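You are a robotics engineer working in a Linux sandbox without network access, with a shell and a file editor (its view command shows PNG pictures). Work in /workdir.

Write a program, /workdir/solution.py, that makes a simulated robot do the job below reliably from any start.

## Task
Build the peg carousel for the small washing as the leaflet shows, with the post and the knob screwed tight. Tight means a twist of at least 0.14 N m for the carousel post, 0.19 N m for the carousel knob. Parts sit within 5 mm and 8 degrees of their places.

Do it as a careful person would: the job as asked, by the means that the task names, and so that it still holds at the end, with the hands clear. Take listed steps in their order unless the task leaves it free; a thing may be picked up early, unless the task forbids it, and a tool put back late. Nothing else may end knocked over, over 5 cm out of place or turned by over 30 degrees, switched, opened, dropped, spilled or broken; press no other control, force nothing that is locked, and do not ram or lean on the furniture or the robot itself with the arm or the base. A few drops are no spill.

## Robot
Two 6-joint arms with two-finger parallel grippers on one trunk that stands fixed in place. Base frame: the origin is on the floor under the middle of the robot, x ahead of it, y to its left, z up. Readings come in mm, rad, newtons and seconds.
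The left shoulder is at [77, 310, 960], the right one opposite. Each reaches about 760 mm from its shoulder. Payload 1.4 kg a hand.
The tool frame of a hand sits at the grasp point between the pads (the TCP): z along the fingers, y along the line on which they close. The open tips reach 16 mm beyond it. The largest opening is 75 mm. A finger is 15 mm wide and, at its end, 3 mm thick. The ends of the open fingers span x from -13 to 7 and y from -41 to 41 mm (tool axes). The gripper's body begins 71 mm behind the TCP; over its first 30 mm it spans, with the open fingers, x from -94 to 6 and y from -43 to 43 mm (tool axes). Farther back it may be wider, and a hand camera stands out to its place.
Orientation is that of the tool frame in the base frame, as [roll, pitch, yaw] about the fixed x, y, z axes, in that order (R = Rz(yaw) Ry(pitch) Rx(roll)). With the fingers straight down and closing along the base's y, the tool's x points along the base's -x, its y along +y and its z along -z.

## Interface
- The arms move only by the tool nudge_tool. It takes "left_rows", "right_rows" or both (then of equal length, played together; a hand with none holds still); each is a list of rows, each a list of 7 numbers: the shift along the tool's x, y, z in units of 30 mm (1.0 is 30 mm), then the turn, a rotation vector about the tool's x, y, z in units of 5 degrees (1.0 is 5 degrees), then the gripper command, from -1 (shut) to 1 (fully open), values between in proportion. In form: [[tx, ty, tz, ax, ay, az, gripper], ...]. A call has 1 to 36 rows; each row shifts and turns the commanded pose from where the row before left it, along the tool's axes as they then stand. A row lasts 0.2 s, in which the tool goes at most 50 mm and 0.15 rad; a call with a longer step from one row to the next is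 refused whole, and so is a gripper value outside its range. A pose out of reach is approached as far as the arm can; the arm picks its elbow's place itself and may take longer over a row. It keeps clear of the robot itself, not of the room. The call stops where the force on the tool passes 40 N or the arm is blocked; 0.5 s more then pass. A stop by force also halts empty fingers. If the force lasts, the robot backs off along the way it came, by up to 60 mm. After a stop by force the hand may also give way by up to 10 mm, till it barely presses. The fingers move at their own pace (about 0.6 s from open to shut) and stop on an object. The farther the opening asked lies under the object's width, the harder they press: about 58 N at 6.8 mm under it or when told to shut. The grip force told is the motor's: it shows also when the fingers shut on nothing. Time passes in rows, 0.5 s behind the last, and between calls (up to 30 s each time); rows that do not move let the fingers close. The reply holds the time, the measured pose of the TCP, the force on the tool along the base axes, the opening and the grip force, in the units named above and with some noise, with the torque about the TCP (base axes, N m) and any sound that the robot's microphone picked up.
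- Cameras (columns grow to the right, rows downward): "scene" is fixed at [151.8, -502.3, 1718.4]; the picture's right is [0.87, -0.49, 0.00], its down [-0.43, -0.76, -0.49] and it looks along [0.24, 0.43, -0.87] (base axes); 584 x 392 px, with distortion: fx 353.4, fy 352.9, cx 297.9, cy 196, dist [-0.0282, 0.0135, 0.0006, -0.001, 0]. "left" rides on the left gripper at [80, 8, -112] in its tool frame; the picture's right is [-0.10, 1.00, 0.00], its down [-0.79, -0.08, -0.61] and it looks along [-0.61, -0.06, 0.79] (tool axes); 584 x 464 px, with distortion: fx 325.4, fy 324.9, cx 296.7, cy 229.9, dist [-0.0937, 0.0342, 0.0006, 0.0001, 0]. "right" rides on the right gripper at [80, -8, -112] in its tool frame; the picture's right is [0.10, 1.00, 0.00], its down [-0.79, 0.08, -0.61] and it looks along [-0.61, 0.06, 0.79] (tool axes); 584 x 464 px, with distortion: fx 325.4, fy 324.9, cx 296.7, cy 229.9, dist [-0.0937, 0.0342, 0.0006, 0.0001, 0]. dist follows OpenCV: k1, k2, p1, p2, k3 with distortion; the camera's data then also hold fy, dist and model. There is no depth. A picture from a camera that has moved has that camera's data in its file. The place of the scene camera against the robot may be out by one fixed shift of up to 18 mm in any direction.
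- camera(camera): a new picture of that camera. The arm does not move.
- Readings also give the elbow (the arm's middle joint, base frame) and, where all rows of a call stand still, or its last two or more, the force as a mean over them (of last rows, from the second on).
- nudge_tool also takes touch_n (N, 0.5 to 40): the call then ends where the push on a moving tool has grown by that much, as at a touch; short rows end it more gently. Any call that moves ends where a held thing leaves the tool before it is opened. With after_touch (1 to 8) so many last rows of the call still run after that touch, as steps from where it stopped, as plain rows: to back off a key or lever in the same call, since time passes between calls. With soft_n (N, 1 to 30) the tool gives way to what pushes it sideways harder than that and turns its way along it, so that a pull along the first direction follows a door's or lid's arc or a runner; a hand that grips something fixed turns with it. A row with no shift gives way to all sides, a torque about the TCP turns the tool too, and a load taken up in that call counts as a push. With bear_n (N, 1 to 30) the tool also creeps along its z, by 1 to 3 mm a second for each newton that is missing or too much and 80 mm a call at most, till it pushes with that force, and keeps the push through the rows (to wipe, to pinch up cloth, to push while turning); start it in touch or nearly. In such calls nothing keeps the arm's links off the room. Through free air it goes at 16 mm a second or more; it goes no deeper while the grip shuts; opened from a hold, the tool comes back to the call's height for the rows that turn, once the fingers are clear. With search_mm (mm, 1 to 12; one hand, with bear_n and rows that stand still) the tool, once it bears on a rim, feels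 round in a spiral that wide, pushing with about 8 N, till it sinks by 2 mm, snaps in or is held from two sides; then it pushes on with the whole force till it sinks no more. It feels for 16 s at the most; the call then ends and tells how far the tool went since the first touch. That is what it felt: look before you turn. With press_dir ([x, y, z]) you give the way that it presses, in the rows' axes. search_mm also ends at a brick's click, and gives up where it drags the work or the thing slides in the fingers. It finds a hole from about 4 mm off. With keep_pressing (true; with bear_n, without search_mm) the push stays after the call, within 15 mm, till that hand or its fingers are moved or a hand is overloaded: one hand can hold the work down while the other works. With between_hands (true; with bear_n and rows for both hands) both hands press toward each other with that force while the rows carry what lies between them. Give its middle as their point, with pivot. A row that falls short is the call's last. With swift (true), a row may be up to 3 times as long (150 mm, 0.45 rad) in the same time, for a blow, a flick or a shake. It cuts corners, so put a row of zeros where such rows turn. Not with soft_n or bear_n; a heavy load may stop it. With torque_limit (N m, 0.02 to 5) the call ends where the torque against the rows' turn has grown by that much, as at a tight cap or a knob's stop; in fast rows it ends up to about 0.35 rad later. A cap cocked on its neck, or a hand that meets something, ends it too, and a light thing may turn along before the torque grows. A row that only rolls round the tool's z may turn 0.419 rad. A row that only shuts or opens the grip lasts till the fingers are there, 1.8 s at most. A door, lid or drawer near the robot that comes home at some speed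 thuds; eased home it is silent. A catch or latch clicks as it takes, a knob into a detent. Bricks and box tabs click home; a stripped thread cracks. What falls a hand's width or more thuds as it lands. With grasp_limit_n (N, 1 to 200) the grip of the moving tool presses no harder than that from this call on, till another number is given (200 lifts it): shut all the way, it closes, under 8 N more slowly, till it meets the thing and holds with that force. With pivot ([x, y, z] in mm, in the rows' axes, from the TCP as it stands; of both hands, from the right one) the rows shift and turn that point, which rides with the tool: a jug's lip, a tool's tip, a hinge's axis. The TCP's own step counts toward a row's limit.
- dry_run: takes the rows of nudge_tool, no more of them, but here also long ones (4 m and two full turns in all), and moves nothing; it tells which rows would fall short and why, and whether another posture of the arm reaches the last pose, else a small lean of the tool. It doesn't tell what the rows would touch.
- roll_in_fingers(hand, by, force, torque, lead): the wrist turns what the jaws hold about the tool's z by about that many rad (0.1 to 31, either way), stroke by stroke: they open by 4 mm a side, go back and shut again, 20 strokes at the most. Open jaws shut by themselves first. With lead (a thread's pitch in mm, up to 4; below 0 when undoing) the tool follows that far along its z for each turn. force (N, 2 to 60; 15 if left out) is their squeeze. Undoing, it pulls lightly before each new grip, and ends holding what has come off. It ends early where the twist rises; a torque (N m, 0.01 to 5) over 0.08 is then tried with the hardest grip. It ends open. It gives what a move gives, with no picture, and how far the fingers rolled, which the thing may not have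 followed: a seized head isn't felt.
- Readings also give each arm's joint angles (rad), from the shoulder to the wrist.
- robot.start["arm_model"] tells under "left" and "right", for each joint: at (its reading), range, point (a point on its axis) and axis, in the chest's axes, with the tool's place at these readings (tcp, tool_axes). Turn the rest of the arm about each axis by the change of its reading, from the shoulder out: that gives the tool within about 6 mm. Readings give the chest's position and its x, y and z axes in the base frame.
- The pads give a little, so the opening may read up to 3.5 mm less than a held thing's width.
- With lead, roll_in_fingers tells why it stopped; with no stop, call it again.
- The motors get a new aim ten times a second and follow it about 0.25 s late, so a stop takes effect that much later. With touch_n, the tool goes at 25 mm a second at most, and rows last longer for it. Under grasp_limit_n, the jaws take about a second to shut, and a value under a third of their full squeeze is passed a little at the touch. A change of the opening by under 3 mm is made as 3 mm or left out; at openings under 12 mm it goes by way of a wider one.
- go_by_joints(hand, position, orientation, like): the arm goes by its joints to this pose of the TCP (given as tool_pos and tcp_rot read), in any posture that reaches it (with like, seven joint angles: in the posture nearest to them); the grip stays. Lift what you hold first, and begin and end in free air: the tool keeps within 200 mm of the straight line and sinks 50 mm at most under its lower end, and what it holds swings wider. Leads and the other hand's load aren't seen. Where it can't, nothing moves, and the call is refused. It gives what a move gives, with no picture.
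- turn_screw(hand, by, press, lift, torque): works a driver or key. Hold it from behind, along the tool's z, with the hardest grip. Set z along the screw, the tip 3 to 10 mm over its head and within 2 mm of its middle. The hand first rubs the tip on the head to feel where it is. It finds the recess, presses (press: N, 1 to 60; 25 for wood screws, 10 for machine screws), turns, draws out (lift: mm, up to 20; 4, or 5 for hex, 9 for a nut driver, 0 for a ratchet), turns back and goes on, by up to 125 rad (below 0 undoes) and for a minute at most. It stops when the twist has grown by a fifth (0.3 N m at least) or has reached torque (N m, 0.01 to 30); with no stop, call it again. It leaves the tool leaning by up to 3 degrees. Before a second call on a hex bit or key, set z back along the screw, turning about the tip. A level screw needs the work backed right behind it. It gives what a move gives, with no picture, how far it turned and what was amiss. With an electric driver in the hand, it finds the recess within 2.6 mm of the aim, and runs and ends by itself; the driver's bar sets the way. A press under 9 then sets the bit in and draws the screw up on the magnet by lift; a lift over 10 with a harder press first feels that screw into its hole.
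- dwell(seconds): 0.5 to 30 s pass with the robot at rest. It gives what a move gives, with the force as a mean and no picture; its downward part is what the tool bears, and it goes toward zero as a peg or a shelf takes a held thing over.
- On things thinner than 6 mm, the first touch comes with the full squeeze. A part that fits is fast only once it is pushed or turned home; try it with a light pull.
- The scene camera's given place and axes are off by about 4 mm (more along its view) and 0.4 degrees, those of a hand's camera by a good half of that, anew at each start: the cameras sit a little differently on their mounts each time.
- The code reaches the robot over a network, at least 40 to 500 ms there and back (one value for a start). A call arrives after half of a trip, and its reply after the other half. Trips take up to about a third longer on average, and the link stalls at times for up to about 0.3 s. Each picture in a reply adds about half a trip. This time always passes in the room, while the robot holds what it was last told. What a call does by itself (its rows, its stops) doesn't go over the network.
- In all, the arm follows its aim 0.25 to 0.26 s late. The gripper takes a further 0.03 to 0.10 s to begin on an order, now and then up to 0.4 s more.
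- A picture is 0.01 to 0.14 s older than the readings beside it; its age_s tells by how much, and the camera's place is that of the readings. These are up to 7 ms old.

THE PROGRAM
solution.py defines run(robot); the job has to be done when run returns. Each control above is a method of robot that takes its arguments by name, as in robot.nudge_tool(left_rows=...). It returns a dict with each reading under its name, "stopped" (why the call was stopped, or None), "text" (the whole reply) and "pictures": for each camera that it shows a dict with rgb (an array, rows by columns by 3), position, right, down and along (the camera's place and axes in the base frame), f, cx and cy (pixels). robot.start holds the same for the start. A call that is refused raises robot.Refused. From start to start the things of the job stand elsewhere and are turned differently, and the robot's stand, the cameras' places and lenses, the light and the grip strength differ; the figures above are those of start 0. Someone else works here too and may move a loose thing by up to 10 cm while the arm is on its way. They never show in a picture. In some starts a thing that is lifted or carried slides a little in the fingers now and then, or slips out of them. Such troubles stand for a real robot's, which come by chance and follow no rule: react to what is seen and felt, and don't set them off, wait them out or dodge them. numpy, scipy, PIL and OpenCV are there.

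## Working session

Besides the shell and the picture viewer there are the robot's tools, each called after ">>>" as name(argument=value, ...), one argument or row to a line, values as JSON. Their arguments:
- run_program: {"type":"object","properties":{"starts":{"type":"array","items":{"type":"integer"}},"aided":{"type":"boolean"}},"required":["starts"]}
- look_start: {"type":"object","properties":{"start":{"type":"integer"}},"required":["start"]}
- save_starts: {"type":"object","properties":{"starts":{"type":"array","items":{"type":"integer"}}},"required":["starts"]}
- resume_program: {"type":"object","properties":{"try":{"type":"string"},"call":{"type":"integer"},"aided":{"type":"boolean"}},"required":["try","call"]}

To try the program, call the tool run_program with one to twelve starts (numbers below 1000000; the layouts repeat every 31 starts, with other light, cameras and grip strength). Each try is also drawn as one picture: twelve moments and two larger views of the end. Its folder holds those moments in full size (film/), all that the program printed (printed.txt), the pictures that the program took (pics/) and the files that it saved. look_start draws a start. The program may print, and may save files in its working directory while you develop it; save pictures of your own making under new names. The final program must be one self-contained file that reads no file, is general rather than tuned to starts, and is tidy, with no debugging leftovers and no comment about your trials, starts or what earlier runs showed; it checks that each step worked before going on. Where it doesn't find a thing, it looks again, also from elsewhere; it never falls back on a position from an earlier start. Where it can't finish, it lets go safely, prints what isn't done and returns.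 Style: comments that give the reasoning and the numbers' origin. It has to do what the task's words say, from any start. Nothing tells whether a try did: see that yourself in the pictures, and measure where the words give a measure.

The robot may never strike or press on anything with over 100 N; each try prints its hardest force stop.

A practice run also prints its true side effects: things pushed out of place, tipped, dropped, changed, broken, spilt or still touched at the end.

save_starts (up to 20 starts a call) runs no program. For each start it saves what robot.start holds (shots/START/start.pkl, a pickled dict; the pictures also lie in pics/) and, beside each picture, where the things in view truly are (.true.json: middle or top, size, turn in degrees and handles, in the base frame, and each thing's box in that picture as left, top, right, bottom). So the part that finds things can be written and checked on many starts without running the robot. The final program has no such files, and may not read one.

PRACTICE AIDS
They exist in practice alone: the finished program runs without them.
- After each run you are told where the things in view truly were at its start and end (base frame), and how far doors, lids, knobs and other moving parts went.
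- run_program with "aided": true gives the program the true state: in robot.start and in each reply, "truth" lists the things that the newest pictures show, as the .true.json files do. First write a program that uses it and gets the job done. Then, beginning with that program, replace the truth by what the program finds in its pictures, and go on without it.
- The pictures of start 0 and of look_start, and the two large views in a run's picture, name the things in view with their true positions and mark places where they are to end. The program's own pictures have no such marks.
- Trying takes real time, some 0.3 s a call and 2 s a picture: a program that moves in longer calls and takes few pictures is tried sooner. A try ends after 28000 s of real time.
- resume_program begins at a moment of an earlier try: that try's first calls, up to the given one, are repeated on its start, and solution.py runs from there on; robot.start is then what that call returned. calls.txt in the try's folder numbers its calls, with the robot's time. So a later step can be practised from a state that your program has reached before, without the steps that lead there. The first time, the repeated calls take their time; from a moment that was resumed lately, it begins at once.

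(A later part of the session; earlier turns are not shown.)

```bash
cd /workdir/dev; sed -n 1,192p src/c_picture.py
```

```text
# ---------------------------------------------------------------------------------- pictures

class Picture:
    """A picture with its lens model and the measures of edges and colours that the fits need."""
    BINS, PAD = 12, 96

    def __init__(self, data):
        self.rgb = data["rgb"]
        self.focal, self.centre = np.array([data["f"], data["fy"]]), np.array([data["cx"], data["cy"]])
        self.dist = np.array(data["dist"], float)
        u, _, v = np.linalg.svd(np.array([data["right"], data["down"], data["along"]], float).T)
        self.given = pose(u @ v, data["position"])
        self.pose = self.given
        self.smooth = cv2.GaussianBlur(self.rgb.astype(np.float32), (0, 0), 0.6)
        self.maps = {}

    def halved(self):
        """The picture at half the size, in which a shape matches though it is some percent too large or small."""
        small = copy.copy(self)
        small.rgb = cv2.resize(self.rgb, None, fx=0.5, fy=0.5, interpolation=cv2.INTER_AREA)
        small.focal, small.centre, small.maps = self.focal / 2, (self.centre - 0.5) / 2, {}
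        small.smooth = small.rgb.astype(np.float32)
        return small

    def pixels(self, X):
        """Where points of the camera's frame show."""
        n = X[..., :2] / np.maximum(X[..., 2:], 1e-3)
        x, y = n[..., 0], n[..., 1]
        r = np.minimum(x * x + y * y, 3)
        k1, k2, p1, p2 = self.dist[:4]
        g = 1 + k1 * r + k2 * r * r
        return self.centre + self.focal * np.stack(
            [x * g + 2 * p1 * x * y + p2 * (r + 2 * x * x), y * g + p1 * (r + 2 * y * y) + 2 * p2 * x * y], -1)

    def project(self, points):
        return self.pixels(apply(inv(self.pose), points))

    def on_level(self, pixels, z):
        """Where the rays through these pixels meet the height z."""
        K = np.array([[self.focal[0], 0, self.centre[0]], [0, self.focal[1], self.centre[1]], [0, 0, 1]])
        n = cv2.undistortPoints(np.array(pixels, float).reshape(-1, 1, 2), K, self.dist).reshape(-1, 2)
        rays = np.c_[n, np.ones(len(n))] @ self.pose[:3, :3].T
        return self.pose[:3, 3] + rays * ((z - self.pose[2, 3]) / np.minimum(rays[:, 2], -1e-3))[:, None]

    def shows(self, u, margin=4):
        return ((u > margin) & (u < np.array(self.rgb.shape[1::-1]) - 1 - margin)).all(-1)

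    @staticmethod
    def sample(image, u):
        u = np.clip(u, -10, 2000).astype(np.float32)
        if u.ndim == 2:
            return Picture.sample(image, u[:, None])[:, 0]
        return cv2.remap(image, u[..., 0], u[..., 1], cv2.INTER_LINEAR, borderMode=cv2.BORDER_REPLICATE)

    def edge_pixels(self, X, tangents):
        """For edge points: the pixel, the normal there, and the pixels that 1 mm of the edge takes up."""
        u = self.pixels(X)
        t = (self.pixels(X + 0.1 * tangents) - u) * 10
        length = np.maximum(np.linalg.norm(t, axis=-1), 1e-9)
        return u, np.stack([-t[..., 1], t[..., 0]], -1) / length[..., None], length

    def pixel_rates(self, X):
        """How the pixels of points move for each mm along the camera's axes."""
        u = self.pixels(X)
        return np.stack([self.pixels(X + 0.01 * e) - u for e in np.eye(3)], -1) * 100

    def find_edges(self, u, normals, reach):
        """The offset along its normal of the likeliest edge near each pixel, and its contrast."""
        k = int(2 * reach) + 3
        d = np.arange(-k, k + 1) * 0.5
        grid, along = u[:, None] + d[None, :, None] * normals[:, None], normals[:, None, ::-1] * [1, -1]
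        colour = sum(self.sample(self.smooth, grid + s * along) for s in (-1, 0, 1)) / 3
        g, d = np.linalg.norm(colour[:, 2:] - colour[:, :-2], axis=2), d[1:-1]
        peak = (g[:, 1:-1] >= g[:, :-2]) & (g[:, 1:-1] > g[:, 2:])
        merit = peak * np.minimum(g[:, 1:-1], 25) * np.exp(-0.5 * (d[1:-1] / (0.6 * reach)) ** 2)
        i, j = np.arange(len(u)), merit.argmax(1) + 1
        a, b, c = g[i, j - 1], g[i, j], g[i, j + 1]
        return d[j] + 0.25 * np.clip((a - c) / np.minimum(a - 2 * b + c, -1e-6), -1, 1), b * (merit.max(1) > 0)

    def edge_maps(self):
        """For each of 12 directions, how much each pixel (padded) looks like an edge with that normal."""
        if "edges" not in self.maps:
            image = cv2.GaussianBlur(self.smooth, (0, 0), 0.9)
            gx, gy = cv2.Sobel(image, -1, 1, 0) / 8, cv2.Sobel(image, -1, 0, 1) / 8
            xx, yy, xy = (gx * gx).sum(2), (gy * gy).sum(2), (gx * gy).sum(2)
            g, angle = np.sqrt(xx + yy), 0.5 * np.arctan2(2 * xy, xx - yy)
            maps = [g / (g + 6) * np.square(np.square(np.square(np.cos(angle - np.float32(np.pi * k / self.BINS)))))
                    for k in range(self.BINS)]
            self.maps["edges"] = np.stack([np.pad(m, self.PAD) for m in maps])
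        return self.maps["edges"]

    def bins(self, normals):
        return np.round(np.arctan2(normals[..., 1], normals[..., 0]) / np.pi * self.BINS).astype(int) % self.BINS

    def shifted_mean(self, maps, layers, u, reach):
        """The mean of padded maps at the pixels u, for each shift of up to reach pixels."""
        total = np.zeros((2 * reach + 1,) * 2, np.float32)
        near = self.shows(u, reach + 1 - self.PAD)
        for k, (x, y) in zip(layers[near], np.round(u[near]).astype(int) + self.PAD):
            total += maps[k, y - reach:y + reach + 1, x - reach:x + reach + 1]
        return total / len(u)

    def colour_map(self, colour):
        """0 to 1 for each pixel. The bounds part teal and yellow from the brown wood and the grey trays."""
        if colour not in self.maps:
            r, g, b = cv2.split(self.smooth + 4)
            if colour == "teal":
                level = np.minimum((g - r) / g - 0.08, (b - r) / g - 0.02) * 12
            elif colour == "yellow":
                level = np.minimum((g - b) / g - 0.2 - 1.2 * np.maximum(0.86 - g / r, 0), g / r - 0.53) * 12
            else:
                level = np.minimum(np.minimum(b, g) / r - 0.52, r / g - 0.8) * 12 * (g > 60)
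            self.maps[colour] = np.clip(level, 0, 1)
        return self.maps[colour]


def unhidden(X, bodies):
    """The indices of the points X (camera frame) that none of the bodies (shape, pose there) hides."""
    keep = np.arange(len(X))
    for shape, T in bodies:
        corners = apply(T, shape.corners)
        if not len(keep) or not len(corners) or corners[:, 2].max() < 0:
            continue
        near = np.arange(len(keep))
        if corners[:, 2].min() > 5:
            box, x = corners[:, :2] / corners[:, 2:], X[keep, :2] / X[keep, 2:]
            near = np.flatnonzero((x > box.min(0)).all(1) & (x < box.max(0)).all(1))
        if len(near):
            back = inv(T)
            keep = np.delete(keep, near[shape.hides(back[:3, 3], apply(back, X[keep[near]]))])
    return keep


def seen_edges(picture, shape, T, others):
    """The edge points and tangents (in its own frame) that show of a shape at T in the camera's frame."""
    points, tangents = shape.edges(inv(T)[:3, 3])
    X = apply(T, points)
    u, _, length = picture.edge_pixels(X, tangents @ T[:3, :3].T)
    keep = np.flatnonzero((X[:, 2] > 20) & picture.shows(u) & (length * X[:, 2] > 0.25 * picture.focal[0]))
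    keep = keep[unhidden(X[keep], [(shape, T)] + others)]
    return points[keep], tangents[keep]


def colour_share(picture, shape, T, others):
    """The share of a shape's unhidden core that shows its colour; 1 where that can't be told."""
    if shape.colour is None:
        return 1.0
    X = apply(T, shape.core)
    X = X[(X[:, 2] > 20) & picture.shows(picture.pixels(X))]
    X = X[unhidden(X, others)]
    return float(picture.sample(picture.colour_map(shape.colour), picture.pixels(X)).mean()) if len(X) > 3 else 1.0


class Fit:
    """The pose of a shape against the camera that best joins its edges with a guess and its covariance.

    step is the change from the guess, in the shape's axes. info and pull are the edges' own normal
    equations for that step, and quality is the share of the edges that were found where they belong.
    """
    EDGE_SIGMA = 0.7  # px; an edge point scatters by 0.3 px, but neighbours err alike

    def __init__(self, picture, shape, guess, cov, others):
        self.picture, self.shape, self.guess, self.others = picture, shape, guess, others
        self.root = np.linalg.cholesky(cov + spread(1e-3, 1e-3))
        self.step, self.quality, self.colour, self.reach = np.zeros(6), 0.0, 0.0, 0
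        self.points, self.tangents = seen_edges(picture, shape, guess, others)
        self.count = len(self.points)
        if self.count < 12:
            return
        trials = [self.refine(step, reaches) for step, reaches in self.starts()]
        self.step = max(trials, key=lambda t: t[0] - 0.002 * self.surprise(t[1]) ** 2)[1]
        self.points, self.tangents = seen_edges(picture, shape, self.pose(), others)
        self.count = len(self.points)
        if self.count >= 12:
            self.quality, self.step, self.info, self.pull = self.refine(self.step, (2, 1.5))
            self.colour = colour_share(picture, shape, self.pose(), others)

    def pose(self, step=None):
        return self.guess @ from_step(self.step if step is None else step)

    def surprise(self, step):
        """The length of a step in standard deviations of the guess."""
        return np.linalg.norm(np.linalg.solve(self.root, step))

    def good(self, least=0):
        """More is asked of a wide search or an unlikely result. Shade takes most of a colour, and all of a pale one."""
        wide = np.clip((self.reach - 8) / 12, 0, 1)
        least = max(least, 0.52 + 0.13 * wide, min(0.06 * self.surprise(self.step) + 0.34, 0.8))
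        return self.quality > least and (self.colour > 0.12 + 0.45 * wide or self.shape.colour == "pale")
```

```bash
cd /workdir/dev; grep -n "\.good(" src/*.py; cat t53.py; cat t32.py | head -60; ls runs ../runs 2>/dev/null | tail -30
```

```text
src/d_world.py:262:            if fit.count >= 12 and not fit.good() and (thing in focus or thing.holder):
src/d_world.py:265:                thing.sight = fit.good(0.7 if thing.doubted else 0)
src/d_world.py:324:            if fit.good(0.62 if np.allclose(change, np.eye(4)) else 0.7):
"""t53.py RUN lastsurveypic keep pics...: fits the far arms in a sequence of pictures"""
from t50 import *
run=sys.argv[1]; W=survey(run,int(sys.argv[2])); keep=eval(sys.argv[3])
for a in W.all('arm'):
    if not keep(a): W.remove(a)
for t in list(W.things):
    if t.kind in('foot','dish','post','hub'): W.remove(t)
th=W.one('arm'); ims=[]
for spec in sys.argv[4:]:
    k,op=map(int,spec.split(':')); f=[x for x in pics(run) if x[0]==k][0]; s=f[1]; p=load(f[2]); W.follow(s,joints_for(s,p.given@inv(MOUNTS[s]))); op={'left':op,'right':75}
    W.freedoms=lambda t:[Freedom([t],n,at(*t.T[:3,3])) for n in (spread([7,7,0],[0,0,7]),spread(4,2))]
    fit=W.fit(p,s,th,W.bodies(s,op,[th])); W.see(p,s,op,[th])
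    print(k,'q %.2f col %.2f n %d share %.2f reach %d surprise %.1f'%(fit.quality,fit.colour,fit.count,fit.share(),fit.reach,fit.surprise(fit.step)),th.sight,th.doubted)
    p.rgb=(255*(p.rgb/255.)**.7).astype('uint8'); b=W.bodies(s,op); ims.append(overlay(p,b,k=1.0+.5,flip=False)[:400,150:750])
ims+=[ims[0]*0]*(len(ims)%2); cv2.imwrite('/workdir/v/a.png',np.vstack([np.hstack(ims[i:i+2]) for i in range(0,len(ims),2)]))
"""replays the survey pictures of earlier tapes through the present filter and tells its consistency with the truth"""
from dl import *; import glob,re,os,multiprocessing as mp
def data(d):
    c='/tmp/sv_%s.pkl'%os.path.basename(d)
    if not os.path.exists(c):
        n=[int(re.match(r'\[(\d+)',l)[1]) for l in open(d+'/log.txt') if l[0]=='[' and ('SURVEY' in l or 'EXC' in l)]
        if not n: return None
        f=open(d+'/tape.pkl','rb'); T=[pickle.load(f) for _ in range(n[0]+1)]; pickle.dump(T,open(c,'wb'))
    return pickle.load(open(c,'rb'))
def score(W,truth):
    TP=truth_poses(truth); rows=[]; res=[]; names=[]
    from scipy.optimize import linear_sum_assignment as lsa
    pairs=[]
    for kind in KIT:
        m=[t for k,T,t in TP if k==kind]; ths=W.all(kind,doubted=False)
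        if m and ths: pairs+=[(ths[i],m[j]) for i,j in zip(*lsa(cdist([apply(t.T,(t.shape.low+t.shape.high)/2) for t in ths],[t['centre'] for t in m])**2))]
    for th,t in pairs:
        mid=(th.shape.low+th.shape.high)/2; c=apply(th.T,mid)
        if t['tilt']>5: continue
        J=(th.T[:3,:3]@np.c_[np.eye(3),-skew(mid)]@W.unit(th.index))[:2]; rows+=list(J); res+=list((c-t['centre'])[:2]); names.append(th.kind)
    if not rows: return 0,0,0,0
    J=np.array(rows); r=np.array(res); S=J@W.cov@J.T+0.12*np.eye(len(r))
    P=(r.reshape(-1,2)); return len(names),r@np.linalg.solve(S,r)/len(r),np.abs(P-np.median(P,0)).max(),np.linalg.norm(np.median(P,0))
def one(d,verbose=False):
    T=data(d)
    if T is None: return ''
    class Fake:
        start=T[0]
    rig=Rig(Fake()); W=rig.world; out=[]; truth={}
    t0=time.time()
    for n,k,r in T[1:]:
        if not isinstance(r,dict): continue
        if n!='camera':
            rig.reply=r
            for s in BASES: W.follow(s,joints_for(s,read_pose(r,s)))
            continue
        side=k['camera']; p=dict(r['pictures'][side]); p['rgb']=cv2.imdecode(p['rgb'],1); P=Picture(p); rig.follow_camera(side,P)
        W.see(P,side,rig.openings(),most=30); Finder(W,P,side,rig.openings(),0.8).find_all(); tr=r['truth']
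        if verbose: print(side,np.round(score(W,T[0]["truth"]),1),len(W.things),[t.kind for t in W.things if t.doubted],(W.errors[side][:9]/np.r_[[DEG]*6,1,1,1]).round(1))
    n,chi,rel,ab=score(W,tr if len(tr)>=len(T[0]['truth']) else T[0]['truth'])
    loc=[apply(inv(W.one(a).T),W.one(b).T[:3,3]).round()[:2] if W.one(a) and W.one(b) else None for a,b in(('arm tray','knob'),('peg tray','dish'),('peg tray','post'))]
    return str(loc).replace('array','')+str([t.kind for t in W.things if t.unseen])+' %s things %d chi %.1f rel %.1f abs %.0f doubted %d (%.0fs)'%(os.path.basename(d),len(W.things),chi,rel,ab,sum(t.doubted for t in W.things),time.time()-t0)
if __name__=='__main__':
    ds=[d for a in sys.argv[1:] for d in sorted(glob.glob('/workdir/runs/%s*'%a)) if os.path.exists(d+'/tape.pkl')]
    if len(ds)==1: print(one(ds[0],True))
    else:
        with mp.Pool(2) as p:
            for s in p.imap(one,ds): s and print(s,flush=True)
038_start118
038_start119
039_start124
039_start125
039_start126
039_start127
039_start129
039_start132
039_start138
039_start139
039_start151
039_start152
039_start153
039_start154
040_start160
040_start165
040_start172
040_start180
041_start300
041_start313
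041_start326
041_start339
041_start352
041_start365
041_start378
041_start391
041_start404
041_start417
041_start430
041_start443
```

```bash
cd /workdir/dev; cat src/e_finder.py
```

```text
# ---------------------------------------------------------------------------- finding things

KIT = {"dish": 1, "arm": 6, "knob": 1, "peg": 6, "hub": 1, "disc": 1, "foot": 1, "post": 1}  # the surest to find first
# The ways a part rests on a flat floor, each with the yaws in which it looks different.
ROUND, HALVES = [0], (range(0, 180, 6), range(180, 360, 6))
RESTS = {kind: [(np.eye(4), ROUND)] for kind in ("dish", "knob", "disc", "foot")}
RESTS["hub"] = [(np.eye(4), range(0, 60, 6))]
# An arm has its eye on a rest or on the floor, or it lies on either side or on its back.
EYE_DOWN = at(-48.5) @ turn(y=10.4) @ at(48.5)
ON_SIDE = [at(z=6.8) @ turn(y=-1.8) @ turn(x=side) for side in (-90, 90)]
RESTS["arm"] = list(itertools.product([np.eye(4), EYE_DOWN, *ON_SIDE, at(z=34) @ turn(x=180)], HALVES))
RESTS["peg"] = [(np.eye(4), range(0, 180, 30))] + [
    (at(z=half) @ turn(y=90 - (10.5 - half) * 1.15) @ turn(z=roll), range(0, 360, 12)) for half, roll in ((6.5, 0), (4.9, 90))]
RESTS["post"] = [(np.eye(4), ROUND)] + [(at(z=11) @ turn(y=90), yaws) for yaws in HALVES]
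# For each tray: the parts that stand on it in rows, their places, and where its single parts lie (from its middle).
TRAYS = {"arm tray": ("arm", ARM_RESTS, {"knob": at(1, 135)}),
         "peg tray": ("peg", PEG_HOLDERS, {"dish": at(-40, 97), "hub": at(68, -99), "disc": at(68, 15.5)})}
YAW_SIGMA = {"arm": 5, "hub": 5, "peg": 20}  # the other parts are round


class Finder:
    """Searches one picture of a hand camera for the things that the world doesn't know."""
    CELL = 16  # px of the halved picture: so far a shape can be shifted and still look the same

    def __init__(self, world, picture, side, openings, least_share):
        self.world, self.picture, self.side, self.openings = world, picture, side, openings
        self.least_share = least_share  # of a thing has to show; where much is hidden, a wrong pose may fit as well
        self.small = picture.halved()
        self.hints = []  # places where something may be that has to be seen from nearer or from another side

    def known(self):
        return [t for t in self.world.things if t.kind in KIT and not t.doubted]

    def prepare(self, kind):
        """Maps of the kind's colour and of edges, kept to where the table isn't hidden by the hands or by known parts."""
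        small = self.small
        small.pose = self.world.tool(self.side) @ self.world.mount(self.side)
        height, width = small.rgb.shape[:2]
        points = small.on_level(np.stack(np.meshgrid(np.arange(width), np.arange(height)), -1), TRAY_Z)
        bodies = self.world.bodies(self.side, self.openings, [t for t in self.world.things if t not in self.known()])
        free = np.zeros((height, width), np.float32)
        free.flat[unhidden(apply(inv(small.pose), points), bodies)] = 1
        self.tints = np.pad(small.colour_map(SHAPES[kind].colour) * free, small.PAD)[None]
        self.edges = small.edge_maps() * np.pad(cv2.dilate(free, np.ones((3, 3))), small.PAD)

    def matches(self, kind, pixel, reach):
        """For each way to rest, the best (score, pixel, pose) of a part whose middle shows within reach of a pixel."""
        shape, small, found = SHAPES[kind], self.small, []

        def resting(u, yaw):
            spot = small.on_level(u, TRAY_Z + middle[2])[0]
            return at(*small.on_level(u, self.world.floor(spot, kind) + middle[2])[0], yaw) @ at(*-middle) @ rest

        # The post can't fall out of its deep holder, and lying it would match many a bright edge.
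        for rest, yaws in RESTS[kind][:1 if kind == "post" and kind not in self.world.handled else None]:
            middle, best = apply(rest, shape.middle), (0,)
            frame = inv(small.pose) @ resting(pixel, 0) @ inv(rest) @ at(*middle)
            for yaw in yaws:
                T = frame @ at(yaw=yaw) @ at(*-middle) @ rest
                u = small.pixels(apply(T, shape.core))
                share = small.shifted_mean(self.tints, np.zeros(len(u), int), u, reach)
                if share.max() > 0.45:
                    points, tangents = shape.own_edges(inv(T)[:3, 3], 100)
                    u, normals, _ = small.edge_pixels(apply(T, points), tangents @ T[:3, :3].T)
                    scores = small.shifted_mean(self.edges, small.bins(normals), u, reach) * share
                    shift = np.array(np.unravel_index(scores.argmax(), scores.shape))[::-1] - reach
                    best = max(best, (scores.max(), pixel + shift, yaw), key=lambda b: b[0])
            if best[0] > 0.2:
                found.append((*best[:2], resting(*best[1:])))
        return found

    def guesses(self, kind):
        """The matches of all cells that hold some of the kind's colour and are near enough to tell, the best first."""
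        small, reach, found = self.small, self.CELL, []
        for y, x in itertools.product(*(range(reach, n + reach, 2 * reach) for n in small.rgb.shape[:2])):
            around = self.tints[0, y + small.PAD - 2 * reach:, x + small.PAD - 2 * reach:][:4 * reach, :4 * reach]
            if np.linalg.norm(small.on_level((x, y), TRAY_Z)[0] - small.pose[:3, 3]) < 620 and around.sum() > 12:
                found += self.matches(kind, np.array([x, y]), reach)
        return sorted(found, key=lambda f: -f[0])

    def trial(self, kind, T):
        """Adds a thing at about T and fits it. Its direction from the camera is known better than its place."""
        world, middle = self.world, SHAPES[kind].middle
        A = adjoint(inv(T) @ at(*apply(T, middle)))
        lies = tilt_of(T) > 45
        noise = spread([100, 100, 1 if lies else 0.15], [2 * lies + 0.2] * 2 + [5 if lies else YAW_SIGMA.get(kind, 0.01)])
        thing = world.add(kind, T, A @ noise @ A.T)
        X, rates = world.in_camera(self.side, thing)
        rates = self.picture.pixel_rates(apply(X, middle)) @ X[:3, :3] @ np.c_[np.eye(3), -skew(middle)] @ rates
        world.update(lambda: (np.zeros(2), rates), np.eye(2) / 3 ** 2, np.zeros(2))  # to 3 px
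        others = world.bodies(self.side, self.openings, [t for t in world.things if t is thing or t.doubted])
        if kind == "peg" and not lies and not world.one("peg tray"):
            others.append((SLEEVE, X))
        return thing, world.fit(self.picture, self.side, thing, others)

    def merit(self, kind, T):
        """The quality of the fit near T, 0 if it's of another colour; and how much of it is in the open."""
        thing, fit = self.trial(kind, T)
        self.world.remove(thing)
        hands = self.world.bodies(self.side, self.openings, self.world.things)
        in_view = len(seen_edges(self.picture, thing.shape, fit.pose(), hands)[0]) / max(fit.count, 1)
        return fit.quality * (fit.colour > 0.5 and fit.share() > 0.35), fit.share() * in_view

    def find(self, kind):
        """Adds new things of a kind one by one, as each makes the camera's pose surer for the next."""
        world, core, done = self.world, SHAPES[kind].core, []

        def taken(T):
            return any(np.mean(t.shape.distance(apply(inv(world.place(t)) @ T, core)) < 3) > 0.25 for t in self.known())

        if len(world.all(kind, doubted=False)) == KIT[kind]:
            return
        self.prepare(kind)
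        for _, pixel, _ in self.guesses(kind):
            if len(world.all(kind, doubted=False)) == KIT[kind] or len(done) > KIT[kind] + 5:
                return
            if any(np.linalg.norm(pixel - u) < 5 for u in done):
                continue
            tried = [(*self.merit(kind, T), T) for _, _, T in self.matches(kind, pixel, 5) if not taken(T)]
            if not tried:
                continue
            done.append(pixel)
            note("find", kind, pixel, " ".join("%.2f/%.1f/%.0f" % (m, s, tilt_of(T)) for m, s, T in tried))
            merit, share, T = max(tried, key=lambda t: t[0] - 0.03 * (tilt_of(t[2]) > 5))  # most parts stand upright
            middle = apply(T, SHAPES[kind].middle)
            farthest = 560 if kind in UNMISTAKABLE else 460 if self.known() else 330  # the first find sets the camera's tilt
            sure = merit > 0.66 and np.linalg.norm(middle - self.small.pose[:3, 3]) < farthest
            if kind == "arm":  # its long bar matches in any pose, so the best one has to stand out
                rival = max((m for m, _, other in tried if np.linalg.norm(rotvec(T[:3, :3].T @ other[:3, :3])) > 0.5), default=0)
                sure = sure and merit > max(0.77, rival + 0.06)
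            if not sure or share < self.least_share:
                self.hints += [middle] if merit > 0.5 else []
            else:
                thing, fit = self.trial(kind, T)
                world.accept(fit)
                if len(world.all(kind)) > KIT[kind]:
                    world.remove(min(world.all(kind, doubted=True), key=lambda t: apart(t.T, thing.T)))
                self.prepare(kind)

    def find_tray(self, name):
        """Finds a tray by its rows of parts. Several poses may suit these; the single parts tell which, or else its edges."""
        world, (kind, places, singles) = self.world, TRAYS[name]
        standing = [t for t in world.all(kind) if tilt_of(t.T) < 5]
        if world.one(name) or len(standing) < 4:
            return
        real, nominal = np.array([t.T[:2, 3] for t in standing]), np.array([T[:2, 3] for T in places])
        poses = {}
        for yaw, spot, place in itertools.product(range(0, 360, 4), real, nominal):
            gaps = cdist(real - spot, (nominal - place) @ at(yaw=yaw)[:2, :2].T)
            pairs = np.argwhere(gaps < 12)
            if len(pairs) >= 4:
                a, b = real[pairs[:, 0]] @ [1, 1j], nominal[pairs[:, 1]] @ [1, 1j]
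                turning = np.exp(1j * np.angle(np.vdot(b - b.mean(), a - a.mean())))
                middle = a.mean() - turning * b.mean()
                T = at(middle.real, middle.imag, TRAY_Z, np.angle(turning) / DEG)
                poses[pairs.tobytes()] = T, len(pairs)
        best = (0,)
        most = max((count for _, count in poses.values()), default=0)
        for T, count in (p for p in poses.values() if p[1] == most):
            on_it = sum(apart(t.T, T @ singles[t.kind]) < 22 for t in self.known() if t.kind in singles)
            aligned = kind == "peg" or sum(abs(wrap(yaw_of(t.T) - yaw_of(T))) < 20 for t in standing) >= 4
            if aligned and (on_it or self.least_share < 0.7):
                tray = self.add_tray(name, T, standing[0])
                fit = world.fit(self.picture, self.side, tray, world.bodies(self.side, self.openings, [tray]))
                world.remove(tray)
                note("tray", name, T[:2, 3], yaw_of(T), count, on_it, fit.quality)
                best = max(best, (fit.quality + on_it, fit.quality, T), key=lambda b: b[0])
        if best[0] and best[1] > 0.3:
            tray = self.add_tray(name, best[2], standing[0])
            self.holster()
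            world.see(self.picture, self.side, self.openings, [tray])

    def holster(self):
        """A peg that stands at a holder is in it, which tells its turn."""
        world, tray = self.world, self.world.one("peg tray")
        for peg, place in itertools.product(world.all("peg", turn_known=False) if tray else (), PEG_HOLDERS):
            if not peg.lies() and apart(peg.T, tray.T @ place) < 8:
                world.seat(peg, tray, place, spread([0.6, 0.6, 0.1], [1.5, 1.5, 3]))
                peg.turn_known = True

    def add_tray(self, name, T, beside):
        tray = self.world.add(name, T, np.zeros((6, 6)))
        self.world.seat(tray, beside, inv(beside.T) @ T, np.zeros((6, 6)))
        rates = np.diag([1.0, 1, 0, 0, 0, 0]) @ self.world.place_rates(tray)  # it shares the part's level error only
        self.world.redefine(tray, T, rates, spread([2.5, 2.5, 0.1], [0.05, 0.05, 1.5]))
        return tray

    def find_post(self):
        """The post is too plain for the search in cells, so it counts as in its holder till a picture denies it."""
        tray = self.world.one("peg tray")
        if tray and not self.world.one("post"):
            post = self.world.add("post", tray.T @ POST_HOLDER, np.zeros((6, 6)))
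            self.world.seat(post, tray, POST_HOLDER, spread([1, 1, 0.1], [1.2, 1.2, 0.01]))
            self.world.see(self.picture, self.side, self.openings, [post])
            post.unseen = not post.sight

    def find_all(self):
        for kind in KIT:
            if kind == "post":
                for name in TRAYS:
                    self.find_tray(name)
                self.find_post()
            if kind != "post" or self.world.one("post"):
                self.find(kind)
        self.holster()
```

```bash
cd /workdir/dev; cat src/g_moves.py
```

```text
# --------------------------------------------------------------------------- taking and fitting

# For each round part: the width that is gripped, the height (on the part) of the fingers' lowest
# corner, and how far beyond the TCP the pads meet the part's axis.
ROUND_GRIPS = {"foot": (6.2, 24.8, 12.5), "post": (14, 162, 2), "hub": (24, 29, 8), "disc": (36, 4.5, 12),
               "knob": (34, 3, 9), "peg": (21, 48.5, 10)}
# For each part: how far it is drawn up to come free, how high over its seat it can be carried in, and
# how high over its seat the close fit begins.
HEIGHTS = {"foot": (5, 5, 0), "dish": (30, 30, 4), "post": (60, 32, 2), "hub": (25, 72, 52), "arm": (35, 36, 22),
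           "disc": (20, 34, 10), "knob": (25, 22, 2), "peg": (38, 62, 50)}
HOLDER_DEPTHS = {"post": 40, "peg": 23.8}  # these stand in holders on their tray
BACK = at(z=-32)  # so far a hand stays back along its fingers before it takes and after it lets go
DISH_SLANT = 24.4  # its wall goes out by 10 mm in 22 mm
AHEAD_RAYS = ((12, 0), (28, 0))
SIDE_RAYS = AHEAD_RAYS + ((18, -25), (18, 25))


def leading_point(kind):
    """The point of a part that goes into its seat first."""
    return np.array([TENON_X * (kind == "arm"), 0, 0])


def round_grip(kind, heading, pitch, depth=None):
    _, floor, usual = ROUND_GRIPS[kind]
    depth = depth or usual
    height = floor + (16 - depth) * np.cos(pitch * DEG) + 6 * abs(np.sin(pitch * DEG))
    return at(z=height) @ pointing(heading, pitch) @ at(z=-depth)


class Grasp:
    """A hand's pose T in a part's frame, the width that it meets there and how wide it opens for it.

    Where the hand can only get there leaning, it comes at the pose first; the pads then turn the part true.
    """

    def __init__(self, T, width, cost, first=None, spare=16):
        self.T, self.width, self.cost, self.opening = T, width, cost + 3 * (16 - spare), width + spare
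        self.first = T if first is None else first


def grasps(kind, lying):
    """The ways to take a part. Steep hands see more and hang their camera higher; a dropped part may lie in a tight spot."""
    found = []
    if kind == "arm" and lying:  # across the bar; the fingers' lowest corner stays 1 mm over the floor
        rolls, width, down = ((-90, 90), 11.4, 5.5) if lying == 1 else ((180,), 9.7, 4.5)
        for roll, heading, x, pitch, spare in itertools.product(rolls, (0, 180), (-10, 22), range(-50, 51, 10), (16, 8)):
            depth = 16 - (down - 6.5 * abs(np.sin(pitch * DEG))) / np.cos(pitch * DEG)
            T = at(x, 0, 28.3) @ turn(x=roll) @ pointing(heading, pitch) @ at(z=-depth)
            found.append(Grasp(T, width, abs(pitch) + 40 * (lying == 2), spare=spare))
        if lying == 2:  # by its tenon, the wrist can tip it over
            found += [Grasp(at(TENON_X, 0, 8) @ turn(x=180) @ pointing(heading, pitch) @ at(z=-10), 14.5, abs(pitch), spare=spare)
                      for heading, pitch, spare in itertools.product((-90, 90), (-35, -30, -25, 25, 30, 35, 40), (16, 8))]
    elif kind == "arm":
        for heading, x, pitch, lean in itertools.product((0, 180), (-15, 10), range(-20, 51, 10), (0, -6, 6, -12, 12)):
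            T = at(x, 0, 28) @ pointing(heading, pitch) @ at(z=-8)
            found.append(Grasp(T, 9.7, abs(pitch) + 5 * abs(lean) + x / 5, at(z=28) @ turn(x=lean) @ at(z=-28) @ T))
    elif kind == "dish":
        for pitch, heading, s in itertools.product(range(0, 61, 10), range(0, 360, 15), (-1, 1)):
            T = at(yaw=heading) @ at(0, s * 61.5, 15.5) @ turn(x=-s * DISH_SLANT) @ pointing(0, pitch) @ at(z=-11)
            found.append(Grasp(T, 2.9, pitch))
    elif lying:  # slanting, so that the hand is over the table before and over the part after; the other ways re-lay it
        lower = {"post": [(50, 22), (115, 22)], "peg": [(22, 11.4)]}  # mm under the usual grip, and the width there
        spots = [(0, ROUND_GRIPS[kind][0])] + lower.get(kind, [])
        for (down, width), pitch, heading, lean, spare in itertools.product(
                spots, range(-120, 121, 10), range(0, 360, 90), (0, -12, 12), (16, 8)):
            if abs(pitch) >= 60 or not down:
                T = at(z=-down) @ round_grip(kind, heading + lean, pitch, 11.5)
                found.append(Grasp(T, width, abs(pitch) + 2 * abs(lean) + down, spare=spare))
    else:  # over the low parts the camera only just clears the trays' holders, so these get more choice
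        headings = np.arange(0, 360, 7.5 if kind in ("knob", "disc") else 15)
        for pitch, heading, rise in itertools.product((0, 10, 20, *range(30, 61, 5)), headings, (0, 6) if kind == "knob" else (0,)):
            found.append(Grasp(at(z=rise) @ round_grip(kind, heading, pitch), ROUND_GRIPS[kind][0], pitch + 5 * rise))
    return found


def strain(hand, poses, spare=0.04):
    """A cost that grows towards the joints' ends, infinite out of reach: the worst of some tool poses (or arrays)."""
    q = hand.world.rough_joints(hand.side, np.array(poses))
    room = hand.world.joint_room(hand.side, q)
    cost = 2 / np.maximum(room, 0.04) + 8 * q[..., 5] ** 2 + 15 * q[..., 4] ** 2 + 40 * np.maximum(1.1 - q[..., 2], 0) ** 2
    # A part may sit 2 degrees or 5 mm off in the fingers. That takes 0.08 rad of a joint's room, and more
    # where the elbow is nearly straight or the wrist is bent far aside.
    give = np.minimum(room * np.minimum(2 * np.cos(q[..., 4]), 1), 0.4 * (q[..., 2] - JOINT_LOW[2]))
    cost += 1400 * np.clip(0.08 - give, 0, 0.05)
    return np.where(room > spare, cost, np.inf).max(0)


def taking_costs(hand, thing):
    """The strain of each way to take a thing."""
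    T = thing.T @ np.array([grasp.first for grasp in cached(grasps, thing.kind, thing.lies())])
    return strain(hand, (T, T @ BACK, at(z=HEIGHTS[thing.kind][0]) @ T))


def putting_costs(hand, thing, poses):
    """The cost of bringing a thing to each of these poses with each way to take it."""
    ways = cached(grasps, thing.kind, thing.lies())
    T = np.array(poses)[:, None] @ np.array([grasp.T for grasp in ways])
    return strain(hand, (T, T @ BACK, at(z=HEIGHTS[thing.kind][1]) @ T)) + [grasp.cost for grasp in ways]


def cramp(hand, room, T, opening, height):
    """A cost for little room at a pose, behind it and over it; infinite for none, as a part may sit off in the fingers."""
    gap = 3
    for P in (T, T @ BACK, raised(T, height / 2), raised(T, height)):
        gap = min(gap, room.clearance(hand.joints(P), cached(hand_balls, round(opening))))
        if gap <= 0.5:
            return np.inf
    return 3 - gap


class Target:
    """Where a part is to go: a seat in a parent's frame (the base frame for None), once the hub is spun so far."""

    def __init__(self, world, parent, seat, spin=0, cost=0, lean=np.eye(4)):
        self.parent, self.seat, self.spin, self.cost = parent, seat, spin, cost
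        self.lean = lean  # the part gets there leaning so, and settles once it is let go
        self.T = (seat if parent is None else world.spun(parent, spin) @ seat) @ lean
        self.drawbacks = {}  # an extra cost for each hand, once it is worked out


def view_poses(side, distance, pitch, rays):
    """Tool poses from which a camera sees the origin, with the directions of these views and what they cost.

    rays tell where in the picture it may show, as angles from the fingers' direction: up (from 35 degrees
    on the gripper is in the way) and to the side.
    """
    found = []
    for turned, tipped, far, (up, aside) in itertools.product(range(-105, 106, 15), range(0, 51, 10), (1, 1.25, 1.6, 2.1), rays):
        ray = (turn(y=-up) @ turn(x=aside))[:3, 2]
        T = pointing(turned, tipped) @ at(*-MOUNTS[side][:3, 3] - far * distance * ray)
        found.append((T, T[:3, :3] @ ray, 0.7 * abs(tipped + up - 20 - pitch) + 70 * far + 0.4 * abs(aside)))
    return [np.array(column) for column in zip(*found)]


class Mover:
    """Takes parts and fits them onto or into others."""

    def __init__(self, robot):
        self.rig = Rig(robot)
        self.world, self.hands = self.rig.world, self.rig.hands
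        self.failures = 0  # of the present step
        self.misses = []  # the hands and places of its failed insertions

    def whim(self, shape=None):
        """An extra cost by chance that grows with each failure of a step, so that another way is tried."""
        return self.rig.random.uniform(0, 25 * self.failures, shape)

    @staticmethod
    def costs(hand, things, poses):
        """For each thing: the cost of carrying it to each of these poses with each way to take it."""
        putting = {lying: putting_costs(hand, thing, poses) for lying, thing in {t.lies(): t for t in things}.items()}
        return [putting[thing.lies()] + taking_costs(hand, thing) for thing in things]

    def drawback(self, hand, target, kind, grip):
        """What it costs to fit a part that is gripped so where that has failed, or where no camera can watch from the side."""
        if hand not in target.drawbacks and target.parent:
            _, drop, rim = HEIGHTS[kind]
            point, T = apply(target.T, leading_point(kind) + rim * UP), raised(target.T, drop) @ grip
            views = self.views(hand.other, point, 190, 40, SIDE_RAYS)
            blind = not any(self.clear_views(hand.other, views, Room(hand.other, (), [hand.joints(T)], target.spin)))
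            target.drawbacks[hand] = 200 * blind + 150 * sum(h is hand and apart(P, target.T) < 40 for h, P in self.misses)
        return target.drawbacks.get(hand, 0)

    def plan(self, things, targets, ignore=()):
        """The easiest (hand, thing, grasp, target) that is in reach and clear at both ends; None if there is none."""
        lift, drop, _ = HEIGHTS[things[0].kind]
        options = []
        for hand in self.hands.values():
            for thing, costs in zip(things, self.costs(hand, things, [target.T for target in targets])):
                ways, costs = cached(grasps, thing.kind, thing.lies()), costs + [[t.cost] for t in targets] + self.whim(costs.shape)
                options += [(costs[k, g], hand, thing, ways[g], targets[k]) for k, g in np.argwhere(costs < np.inf)]

        @functools.cache
        def room(hand, spin, *but):
            return Room(hand, [*ignore, *but], (), spin)

        @functools.cache
        def squeeze(hand, grasp, place):
            if isinstance(place, Thing):
                return 4 * cramp(hand, room(hand, 0, place), place.T @ grasp.first, grasp.opening, lift)
            return 12 * cramp(hand, room(hand, place.spin, *things), raised(place.T, 3) @ grasp.T, grasp.width + 16, drop)

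        least, best = np.inf, None
        for cost, hand, thing, grasp, target in sorted(options, key=lambda o: o[0]):
            if cost >= least or squeeze.cache_info().currsize > 4000:  # each check takes some ms
                break
            for place in (thing, target):
                cost += squeeze(hand, grasp, place) if cost + target.drawbacks.get(hand, 0) < least else np.inf
            if cost < least and (cost := cost + self.drawback(hand, target, thing.kind, grasp.T)) < least:
                least, best = cost, (hand, thing, grasp, target)
        note("plan", least, best and (best[0].side, best[1].kind, "grasp", best[2].cost, "spin", best[3].spin), squeeze.cache_info().currsize)
        return best

    def park(self, hand):
        """Takes a hand out of the other's way, to its own side."""
        s = 1 if hand.side == "left" else -1
        T = pose(pointing(s * 35, 15)[:3, :3], (260, s * 480, 1020))
        if apart(hand.tool(), T) > 40:
            hand.travel(T, None if hand.held else 75)

    def make_way(self, hand):
        """Parks the other hand; this one goes first where it is in the way of that."""
        try:
            self.park(hand.other)
        except NoWay:
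            self.park(hand)
            self.park(hand.other)

    def go(self, hand, T, opening=None, berth=300):
        """Travels to T. The other hand is parked first if it is within berth of that place or blocks the way."""
        if np.linalg.norm(hand.other.tool()[:3, 3] - T[:3, 3]) > berth:
            with contextlib.suppress(NoWay):
                return hand.travel(T, opening)
        self.make_way(hand)
        hand.travel(T, opening)

    def approach(self, hand, thing, grasp):
        """Brings the open fingers round a thing, looking twice on the way."""
        self.go(hand, thing.T @ grasp.first @ BACK, grasp.opening)
        self.rig.look([hand], thing)
        seen = thing.sight
        if seen:
            hand.arrive(thing.T @ grasp.first @ at(z=-20), onward=hand.tool()[:3, 2])
            self.rig.look([hand], thing)
        if not seen or thing.doubted:
            thing.doubted = not thing.fitted
            raise Trouble(f"the {thing.kind} isn't where it was")
        if hand.slide(thing.T @ grasp.first, 7):
            raise Trouble("the hand met something")

    def grip(self, hand, thing, grasp):
        self.approach(hand, thing, grasp)
        # The pads pass on up to 1.5 times their squeeze, should a peg catch in its holder.
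        hand.set_opening(0, **({"grasp_limit_n": 40} if thing.kind == "peg" else {}))
        if abs(hand.reading("opening") - grasp.width + 1) > 3.2:
            thing.doubted = True
            raise Trouble(f"the fingers missed the {thing.kind}")
        hand.width, hand.home = grasp.width, inv(self.world.one("peg tray").T) @ thing.T
        thing.T = thing.T @ grasp.first @ inv(grasp.T)
        self.world.take(thing, hand.side, spread(0.7, 1.5))

    def take(self, hand, thing, grasp):
        free = thing.T[2, 3] + HEIGHTS[thing.kind][0]
        self.grip(hand, thing, grasp)
        hand.slide(raised(hand.tool(), HEIGHTS[thing.kind][0]), 7)
        self.world.loosen([thing], spread(0.5, 1.5), np.eye(4))
        self.look_at_load(hand, [hand])
        if thing.kind in HOLDER_DEPTHS and (slid := free - self.world.place(thing)[2, 3]) > 7:  # it would drag the tray along
            hand.slide(raised(hand.tool(), slid), 7)
        note("in hand", to_step(grasp.T @ thing.T) / [1, 1, 1, DEG, DEG, DEG])

    def look_at_load(self, hand, eyes, *focus):
        if not hand.holds():
            raise Trouble(f"the {hand.held.kind} slipped out of the fingers")
        return self.rig.look(eyes, *focus)

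    def let_go(self, hand):
        hand.set_opening(hand.width + 16)
        hand.slide(hand.tool() @ BACK)

    def set_down(self, hand, rest, lean=np.eye(4)):
        """Puts what a hand holds down at a rest pose, or so that it falls into it."""
        thing, lift, T = hand.held, HEIGHTS[hand.held.kind][0], rest @ lean
        self.go(hand, raised(T, lift + 5) @ inv(thing.T))
        for _ in range(2):
            self.look_at_load(hand, [hand])
            hand.arrive(raised(T, lift - 8) @ inv(thing.T), thing.T[:3, 3])
        hand.slide(T @ inv(thing.T), 5, touch_n=8)
        self.leave(hand, rest)

    def leave(self, hand, T):
        """Lets go of a part that rests at T."""
        thing = hand.held
        self.world.reset(thing, T, spread([2, 2, 0.5], [1.5, 1.5, 3 if thing.kind in YAW_SIGMA or tilt_of(T) > 45 else 0.01]))
        self.let_go(hand)
        self.rig.look([hand], thing)
        thing.doubted = not thing.sight

    def give_back(self, hand):
        """Puts what a hand holds back where it was; failing that, at a free place that the hand gets to."""
        thing, tray = hand.held, self.world.one("peg tray")
        with contextlib.suppress(NoWay):
            if thing.kind not in HOLDER_DEPTHS or tilt_of(hand.home) > 45:
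                return self.set_down(hand, tray.T @ hand.home)
            Insertion(self, hand, Target(self.world, tray, hand.home), HEIGHTS[thing.kind][0], HOLDER_DEPTHS[thing.kind]).run()
            return self.leave(hand, tray.T @ hand.home)
        rests = [at(yaw=yaw) @ rest for rest, _ in RESTS[thing.kind] for yaw in range(0, 360, 45)]
        for T in sorted(self.free_places(thing, rests, 60), key=lambda T: strain(hand, [T @ inv(thing.T)]))[:40]:
            q = hand.joints(T @ inv(thing.T))
            if joint_room(q) > 0.02 and Room(hand, (), ()).clearance(q, cached(hand_balls, round(hand.width + 16))) > 0:
                with contextlib.suppress(NoWay):
                    return self.set_down(hand, T)
        raise NoWay(f"the {thing.kind} can't be put down")

    def views(self, hand, point, distance, pitch, rays=AHEAD_RAYS):
        """(cost, tool pose, direction) for the views of a point from about that distance and pitch that are in reach."""
        poses, directions, costs = cached(view_poses, hand.side, distance, pitch, rays)
        frame = at(*point, bearing(point - BASES[hand.side]))
        costs = costs + strain(hand, [frame @ poses]) + self.whim(len(costs))
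        return [(costs[k], frame @ poses[k], frame[:3, :3] @ directions[k]) for k in np.flatnonzero(costs < np.inf)]

    @staticmethod
    def clear_views(hand, views, room):
        local = hand.outline(75)
        return (view for view in sorted(views, key=lambda v: v[0]) if room.clearance(hand.joints(view[1]), local) > 18)

    @staticmethod
    def take_view(hand, views):
        for _, T, ray in itertools.islice(views, 5):
            with contextlib.suppress(NoWay):
                if np.abs(to_step(inv(hand.tool()) @ T) * [1, 1, 1, 150, 150, 150]).max() > 10 or hand.asked < 75:
                    hand.travel(T, 75)
                return ray
        raise NoWay("no camera can get a view")

    def watch(self, hand, point, distance, pitch=0, heading=None):
        """Brings a hand's camera to where it sees a point from about that distance, pitch and heading."""
        heading = bearing(point - BASES[hand.side]) if heading is None else heading
        views = [(cost + 0.6 * abs(wrap(bearing(ray) - heading)), T, ray) for cost, T, ray in self.views(hand, point, distance, pitch)]
        self.take_view(hand, self.clear_views(hand, views, Room(hand)))

    def witness(self, hand, poses, points, across):
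        """Brings a camera to where it sees these points crosswise to another view, and tells its direction.

        The other hand will work at these poses; the points have to show with it at the first.
        """
        world, other, middle = self.world, hand.other, points.mean(0)
        joints = [other.joints(T) for T in poses]
        links = link_balls(*world.true_chain(other.side, joints[0])[1:])
        bodies = [(cached(hand_outline, round(other.reading("opening"))), poses[0])]
        bodies += [(t.shape, t.T) for t in world.things if t.fitted]

        def with_sight(cost, T, ray):
            back = inv(T @ world.mount(hand.side))
            hiding = [(shape, back @ P) for shape, P in bodies + [(cached(hand_outline, 75), T)]]
            shown = len(unhidden(apply(back, points), hiding)) / len(points)
            behind_arm = (cdist(np.linspace(inv(back)[:3, 3], middle, 12), links[:, :3]) < links[:, 3]).any()
            return cost + 150 * (1 - shown) + 500 * behind_arm, T, ray

        views = self.views(hand, middle, 190, 40, SIDE_RAYS)
        views = [(cost + 200 * (across @ ray) ** 2, T, ray) for cost, T, ray in views]
        views = itertools.islice(self.clear_views(hand, views, Room(hand, others=joints + [world.joints[other.side]])), 40)
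        return self.take_view(hand, sorted(itertools.starmap(with_sight, views), key=lambda v: v[0]))

    def plan_spin(self, angle):
        """(hand, arm, grasp, angle) for a free hand to turn the hub by as much of that angle as one sweep allows, or None."""
        world, axis = self.world, at(*self.world.one("hub").T[:3, 3])
        angles = np.linspace(0, angle, 2 + int(abs(angle) / 4))
        turns = np.array([axis @ at(yaw=a) @ inv(axis) for a in angles])
        options = []
        for hand, arm, grasp in itertools.product(self.hands.values(), world.all("arm", fitted=True), cached(grasps, "arm", False)):
            if np.allclose(grasp.first, grasp.T) and not hand.held:
                T = turns @ arm.T @ grasp.T
                costs = np.maximum.accumulate(strain(hand, (T, T @ BACK)))
                options += [(cost + grasp.cost - 2 * abs(angles[k]) + self.whim(), k, hand, arm, grasp) for k, cost in enumerate(costs)
                            if cost < np.inf and (abs(angles[k]) > 20 or k == len(angles) - 1)]
        for _, k, hand, arm, grasp in sorted(options, key=lambda o: o[0])[:600]:
            local = cached(hand_balls, round(grasp.opening))
            if all(Room(hand, [arm], (), angles[i]).clearance(hand.joints(turns[i] @ arm.T @ grasp.T @ back), local) > 2
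                   for i in (0, k, k // 2) for back in (np.eye(4), BACK)):
                return hand, arm, grasp, angles[k]
        return None

    def spin(self, angle):
        """Turns the hub towards that angle: open fingers take a fitted arm round."""
        world, plan = self.world, self.plan_spin(angle)
        if plan is None:
            raise NoWay("no hand can turn the hub")
        note("spin", angle, plan[3], plan[0].side)
        hand, arm, grasp, angle = plan
        self.approach(hand, arm, grasp)
        hand.set_opening(grasp.width + 5)
        axis = at(*world.one("hub").T[:3, 3])
        hand.glide([axis @ at(yaw=angle * t) @ inv(axis) @ arm.T @ grasp.T for t in eased(3 + int(abs(angle) / 4))])
        if world.all("knob", fitted=True):  # the clamp keeps the arm 4 degrees aside; the way back includes the fingers' slack
            hand.slide(axis @ at(yaw=5.5) @ inv(axis) @ hand.tool(), 3)
        world.loosen(world.rotor(), spread(0, [0, 0, 2]), axis, at(yaw=angle))
        hand.width = grasp.width
        self.let_go(hand)
        world.shaken(0.5)
        self.rig.look([hand], arm, world.one("hub"))
        note("spun", yaw_of(world.one("hub").T))

    def free_places(self, thing, rests, step):
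        """Poses on a grid at which a thing could rest, 12 mm from all else and within the span of the trays."""
        world = self.world
        corners = np.concatenate([apply(t.T, t.shape.corners) for t in world.things if t.kind in TRAYS])
        low, high = corners.min(0)[:2], corners.max(0)[:2]
        bodies = [(t.shape, inv(world.place(t))) for t in world.things if t is not thing]
        for x, y, rest in itertools.product(np.arange(low[0], high[0], step), np.arange(low[1], high[1], step), rests):
            T = at(x, y, world.floor(np.array([x, y, 0]))) @ rest
            points = apply(T, thing.shape.skin[::1 + len(thing.shape.skin) // 60])
            points[:, 2] = np.maximum(points[:, 2], T[2, 3] - rest[2, 3] + 12)  # the floor itself is no obstacle
            if (points[:, :2] > low).all() and all(
                    shape.beyond(apply(back, points), 12) or shape.distance(apply(back, points)).min() > 12 for shape, back in bodies):
                yield T


class Insertion:
    """Brings the part that a hand holds into its seat, while the other hand's camera watches from the side."""
    # Where it keeps landing on the rim, the pictures err; then the aim goes round by about the fit's play.
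    ROUND = 0.7 * np.array([(0, 0), (1, 0), (-1, 0), (0, 1), (0, -1), (0, 0)])  # for the tries after the first

    def __init__(self, mover, hand, target, drop, rim):
        self.mover, self.world, self.hand, self.thing = mover, mover.world, hand, hand.held
        self.parent, self.seat, self.lean, self.drop, self.rim = target.parent, target.seat, target.lean, drop, rim
        self.hover = rim + (6 if self.thing.kind == "post" else 3)  # heights are known to 1 mm, the long post's to 2 mm
        self.level = max(rim - 3, 0)  # the way down turns the part a little; at this height it stands true
        self.lead = leading_point(self.thing.kind)
        self.slack = 3.5 if self.thing.kind == "peg" else 1.5  # a finger may meet the eye; the peg falls home when let go
        # The post and the foot are plain and soon hidden, so the parts on them stand in for them.
        self.guides = [self.parent] + [t for t in self.world.carousel() if t.kind in UNMISTAKABLE and t is not self.parent
                                       and self.parent.kind in ("foot", "post")]
        self.aside = np.zeros(2)  # is added to the aim
        self.eyes, self.view = [hand], None  # the best camera first, and the direction of the other hand's view
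        self.pictures = []  # the newest

    def over(self, height):
        """The tool pose with the part that high over its seat."""
        return self.parent.T @ raised(self.seat, height) @ at(*self.aside) @ self.lean @ inv(self.thing.T)

    def look(self, eyes):
        """Tells how far the leading point is from its seated place."""
        for hands in (eyes, self.eyes):
            self.pictures = self.mover.look_at_load(self.hand, hands, *self.guides, self.thing)
            if self.thing.sight:
                return apply(inv(self.parent.T @ self.seat) @ self.world.place(self.thing), self.lead) - self.lead
        raise Trouble(f"the {self.thing.kind} can't be made out in the fingers")

    def check_turn(self):
        """A wrong turn of a peg also fits, only worse; the right one leads by 0.1 or more where it shows at all."""
        merits = self.world.turn_merits(self.pictures[0], self.eyes[0].side, self.mover.rig.openings(), self.thing)
        note("turn", merits)
        if merits.max() > max(merits[np.abs(PEG_TURNS) < 20].max() + 0.07, 0.7):
            self.world.twist(self.thing, PEG_TURNS[merits.argmax()])
            raise Trouble("the peg sits turned in the fingers")

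    def new_view(self):
        T, skin = self.over(self.hover), self.thing.shape.skin
        points = apply(T @ self.thing.T, skin[np.argsort(np.linalg.norm(skin - self.lead, axis=1))[:24]])
        across = points.mean(0) - (T @ self.world.mount(self.hand.side))[:3, 3] if self.view is None else self.view
        with contextlib.suppress(NoWay):
            self.view = self.mover.witness(self.hand.other, [T, self.over(self.drop), self.over(0), self.over(0) @ BACK],
                                           points, across / np.linalg.norm(across))
            self.eyes = [self.hand.other, self.hand]
        note("view", self.view)

    def carry_in(self):
        self.mover.go(self.hand, self.over(self.drop), berth=0)
        self.new_view()
        if self.view is None:
            self.mover.park(self.hand.other)
        self.world.loosen([self.thing], spread([1, 0.1, 1], [0.3, 2, 0.3]), np.eye(4))  # it may have slid between the pads
        self.look(self.eyes)
        if not any(guide.sight for guide in self.guides):
            raise Trouble(f"the place for the {self.thing.kind} can't be made out")
        if self.thing.kind == "peg":
            self.check_turn()

    def align(self):
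        """Practises the way down, ending over the rim, till the arm and the pictures agree on it."""
        for count in range(5):
            first = self.hand.arrivals == 0  # it may end 8 mm low
            self.hand.arrive(self.over(self.level), apply(self.thing.T, self.lead), short=self.hover - self.level + 7 * first)
            miss = self.look(self.eyes if count < 2 or self.thing.kind == "post" else self.eyes[-1:])
            if self.thing.kind == "post" and count < 2:  # its own hand's camera looks along it, so it takes two side views
                self.new_view()
                miss = self.look(self.eyes[:1])
            note("hover", miss, "aside", self.aside)
            if np.linalg.norm(miss[:2] - self.aside) < 0.65 and abs(miss[2] - self.hover) < 1.5 and not first:
                return
        if np.linalg.norm(miss - np.r_[self.aside, self.hover]) > 3.5:
            raise Trouble(f"the {self.thing.kind} can't be lined up")

    def enter(self):
        """Creeps past the rim, and goes on to the seat if it is in. Tells where the part got to.

        Any other move turns some joints back, which shifts a part by up to 5 mm unless its seat guides it.
        """
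        self.hand.creep(self.over(self.level), self.hover - self.level, 0.5 if self.rim > 6 else 2 + (self.hover - self.rim) / 3)
        if self.rim > 6:  # a push of 5 mm is about 10 N; the hub rocks by 3 mm under a peg
            self.hand.slide(self.over(self.rim - (7 if self.thing.kind == "peg" else 5)), 3)
            if self.thing.kind == "peg":
                self.world.shaken(0)
        miss = self.look(self.eyes[:1])
        if self.thing.kind == "post":
            self.new_view()
            miss = self.look(self.eyes[:1])
        note("probe", miss, self.hand.reading("contact_force"))
        for push in range(3):
            if self.slack < miss[2] < self.rim - (4 if push else 2.2):
                self.hand.slide(self.over(self.slack - 3 - push), 5, touch_n=8 + 2 * push)
                miss = self.look(self.eyes[:1])
                note("pushed", miss, self.hand.reading("contact_force"))
        return miss

    def run(self):
        self.carry_in()
        drift = np.zeros(2)  # how far from its aim the part lands
        for tries, offset in enumerate(self.ROUND):
            self.align()
            miss = self.enter()
            if miss[2] < self.slack and np.linalg.norm(miss[:2]) < (6 if self.rim > 6 else 2.5):
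                return
            self.hand.slide(self.over(self.rim + 10), 5)
            drift += 0.4 * (np.clip(miss[:2] - self.aside, -1.5, 1.5) - drift)
            self.aside = offset - drift
            self.world.loosen([self.thing], spread(0.3, [0.1, 1.5, 0.1]), np.eye(4))  # a push turns it between the pads
            self.world.shaken(0.3, 1)
            if tries % 2 and self.thing.kind != "post":
                self.new_view()
                if self.thing.kind == "peg":
                    self.look(self.eyes)
                    self.check_turn()
        raise Trouble(f"the {self.thing.kind} doesn't go in")
```

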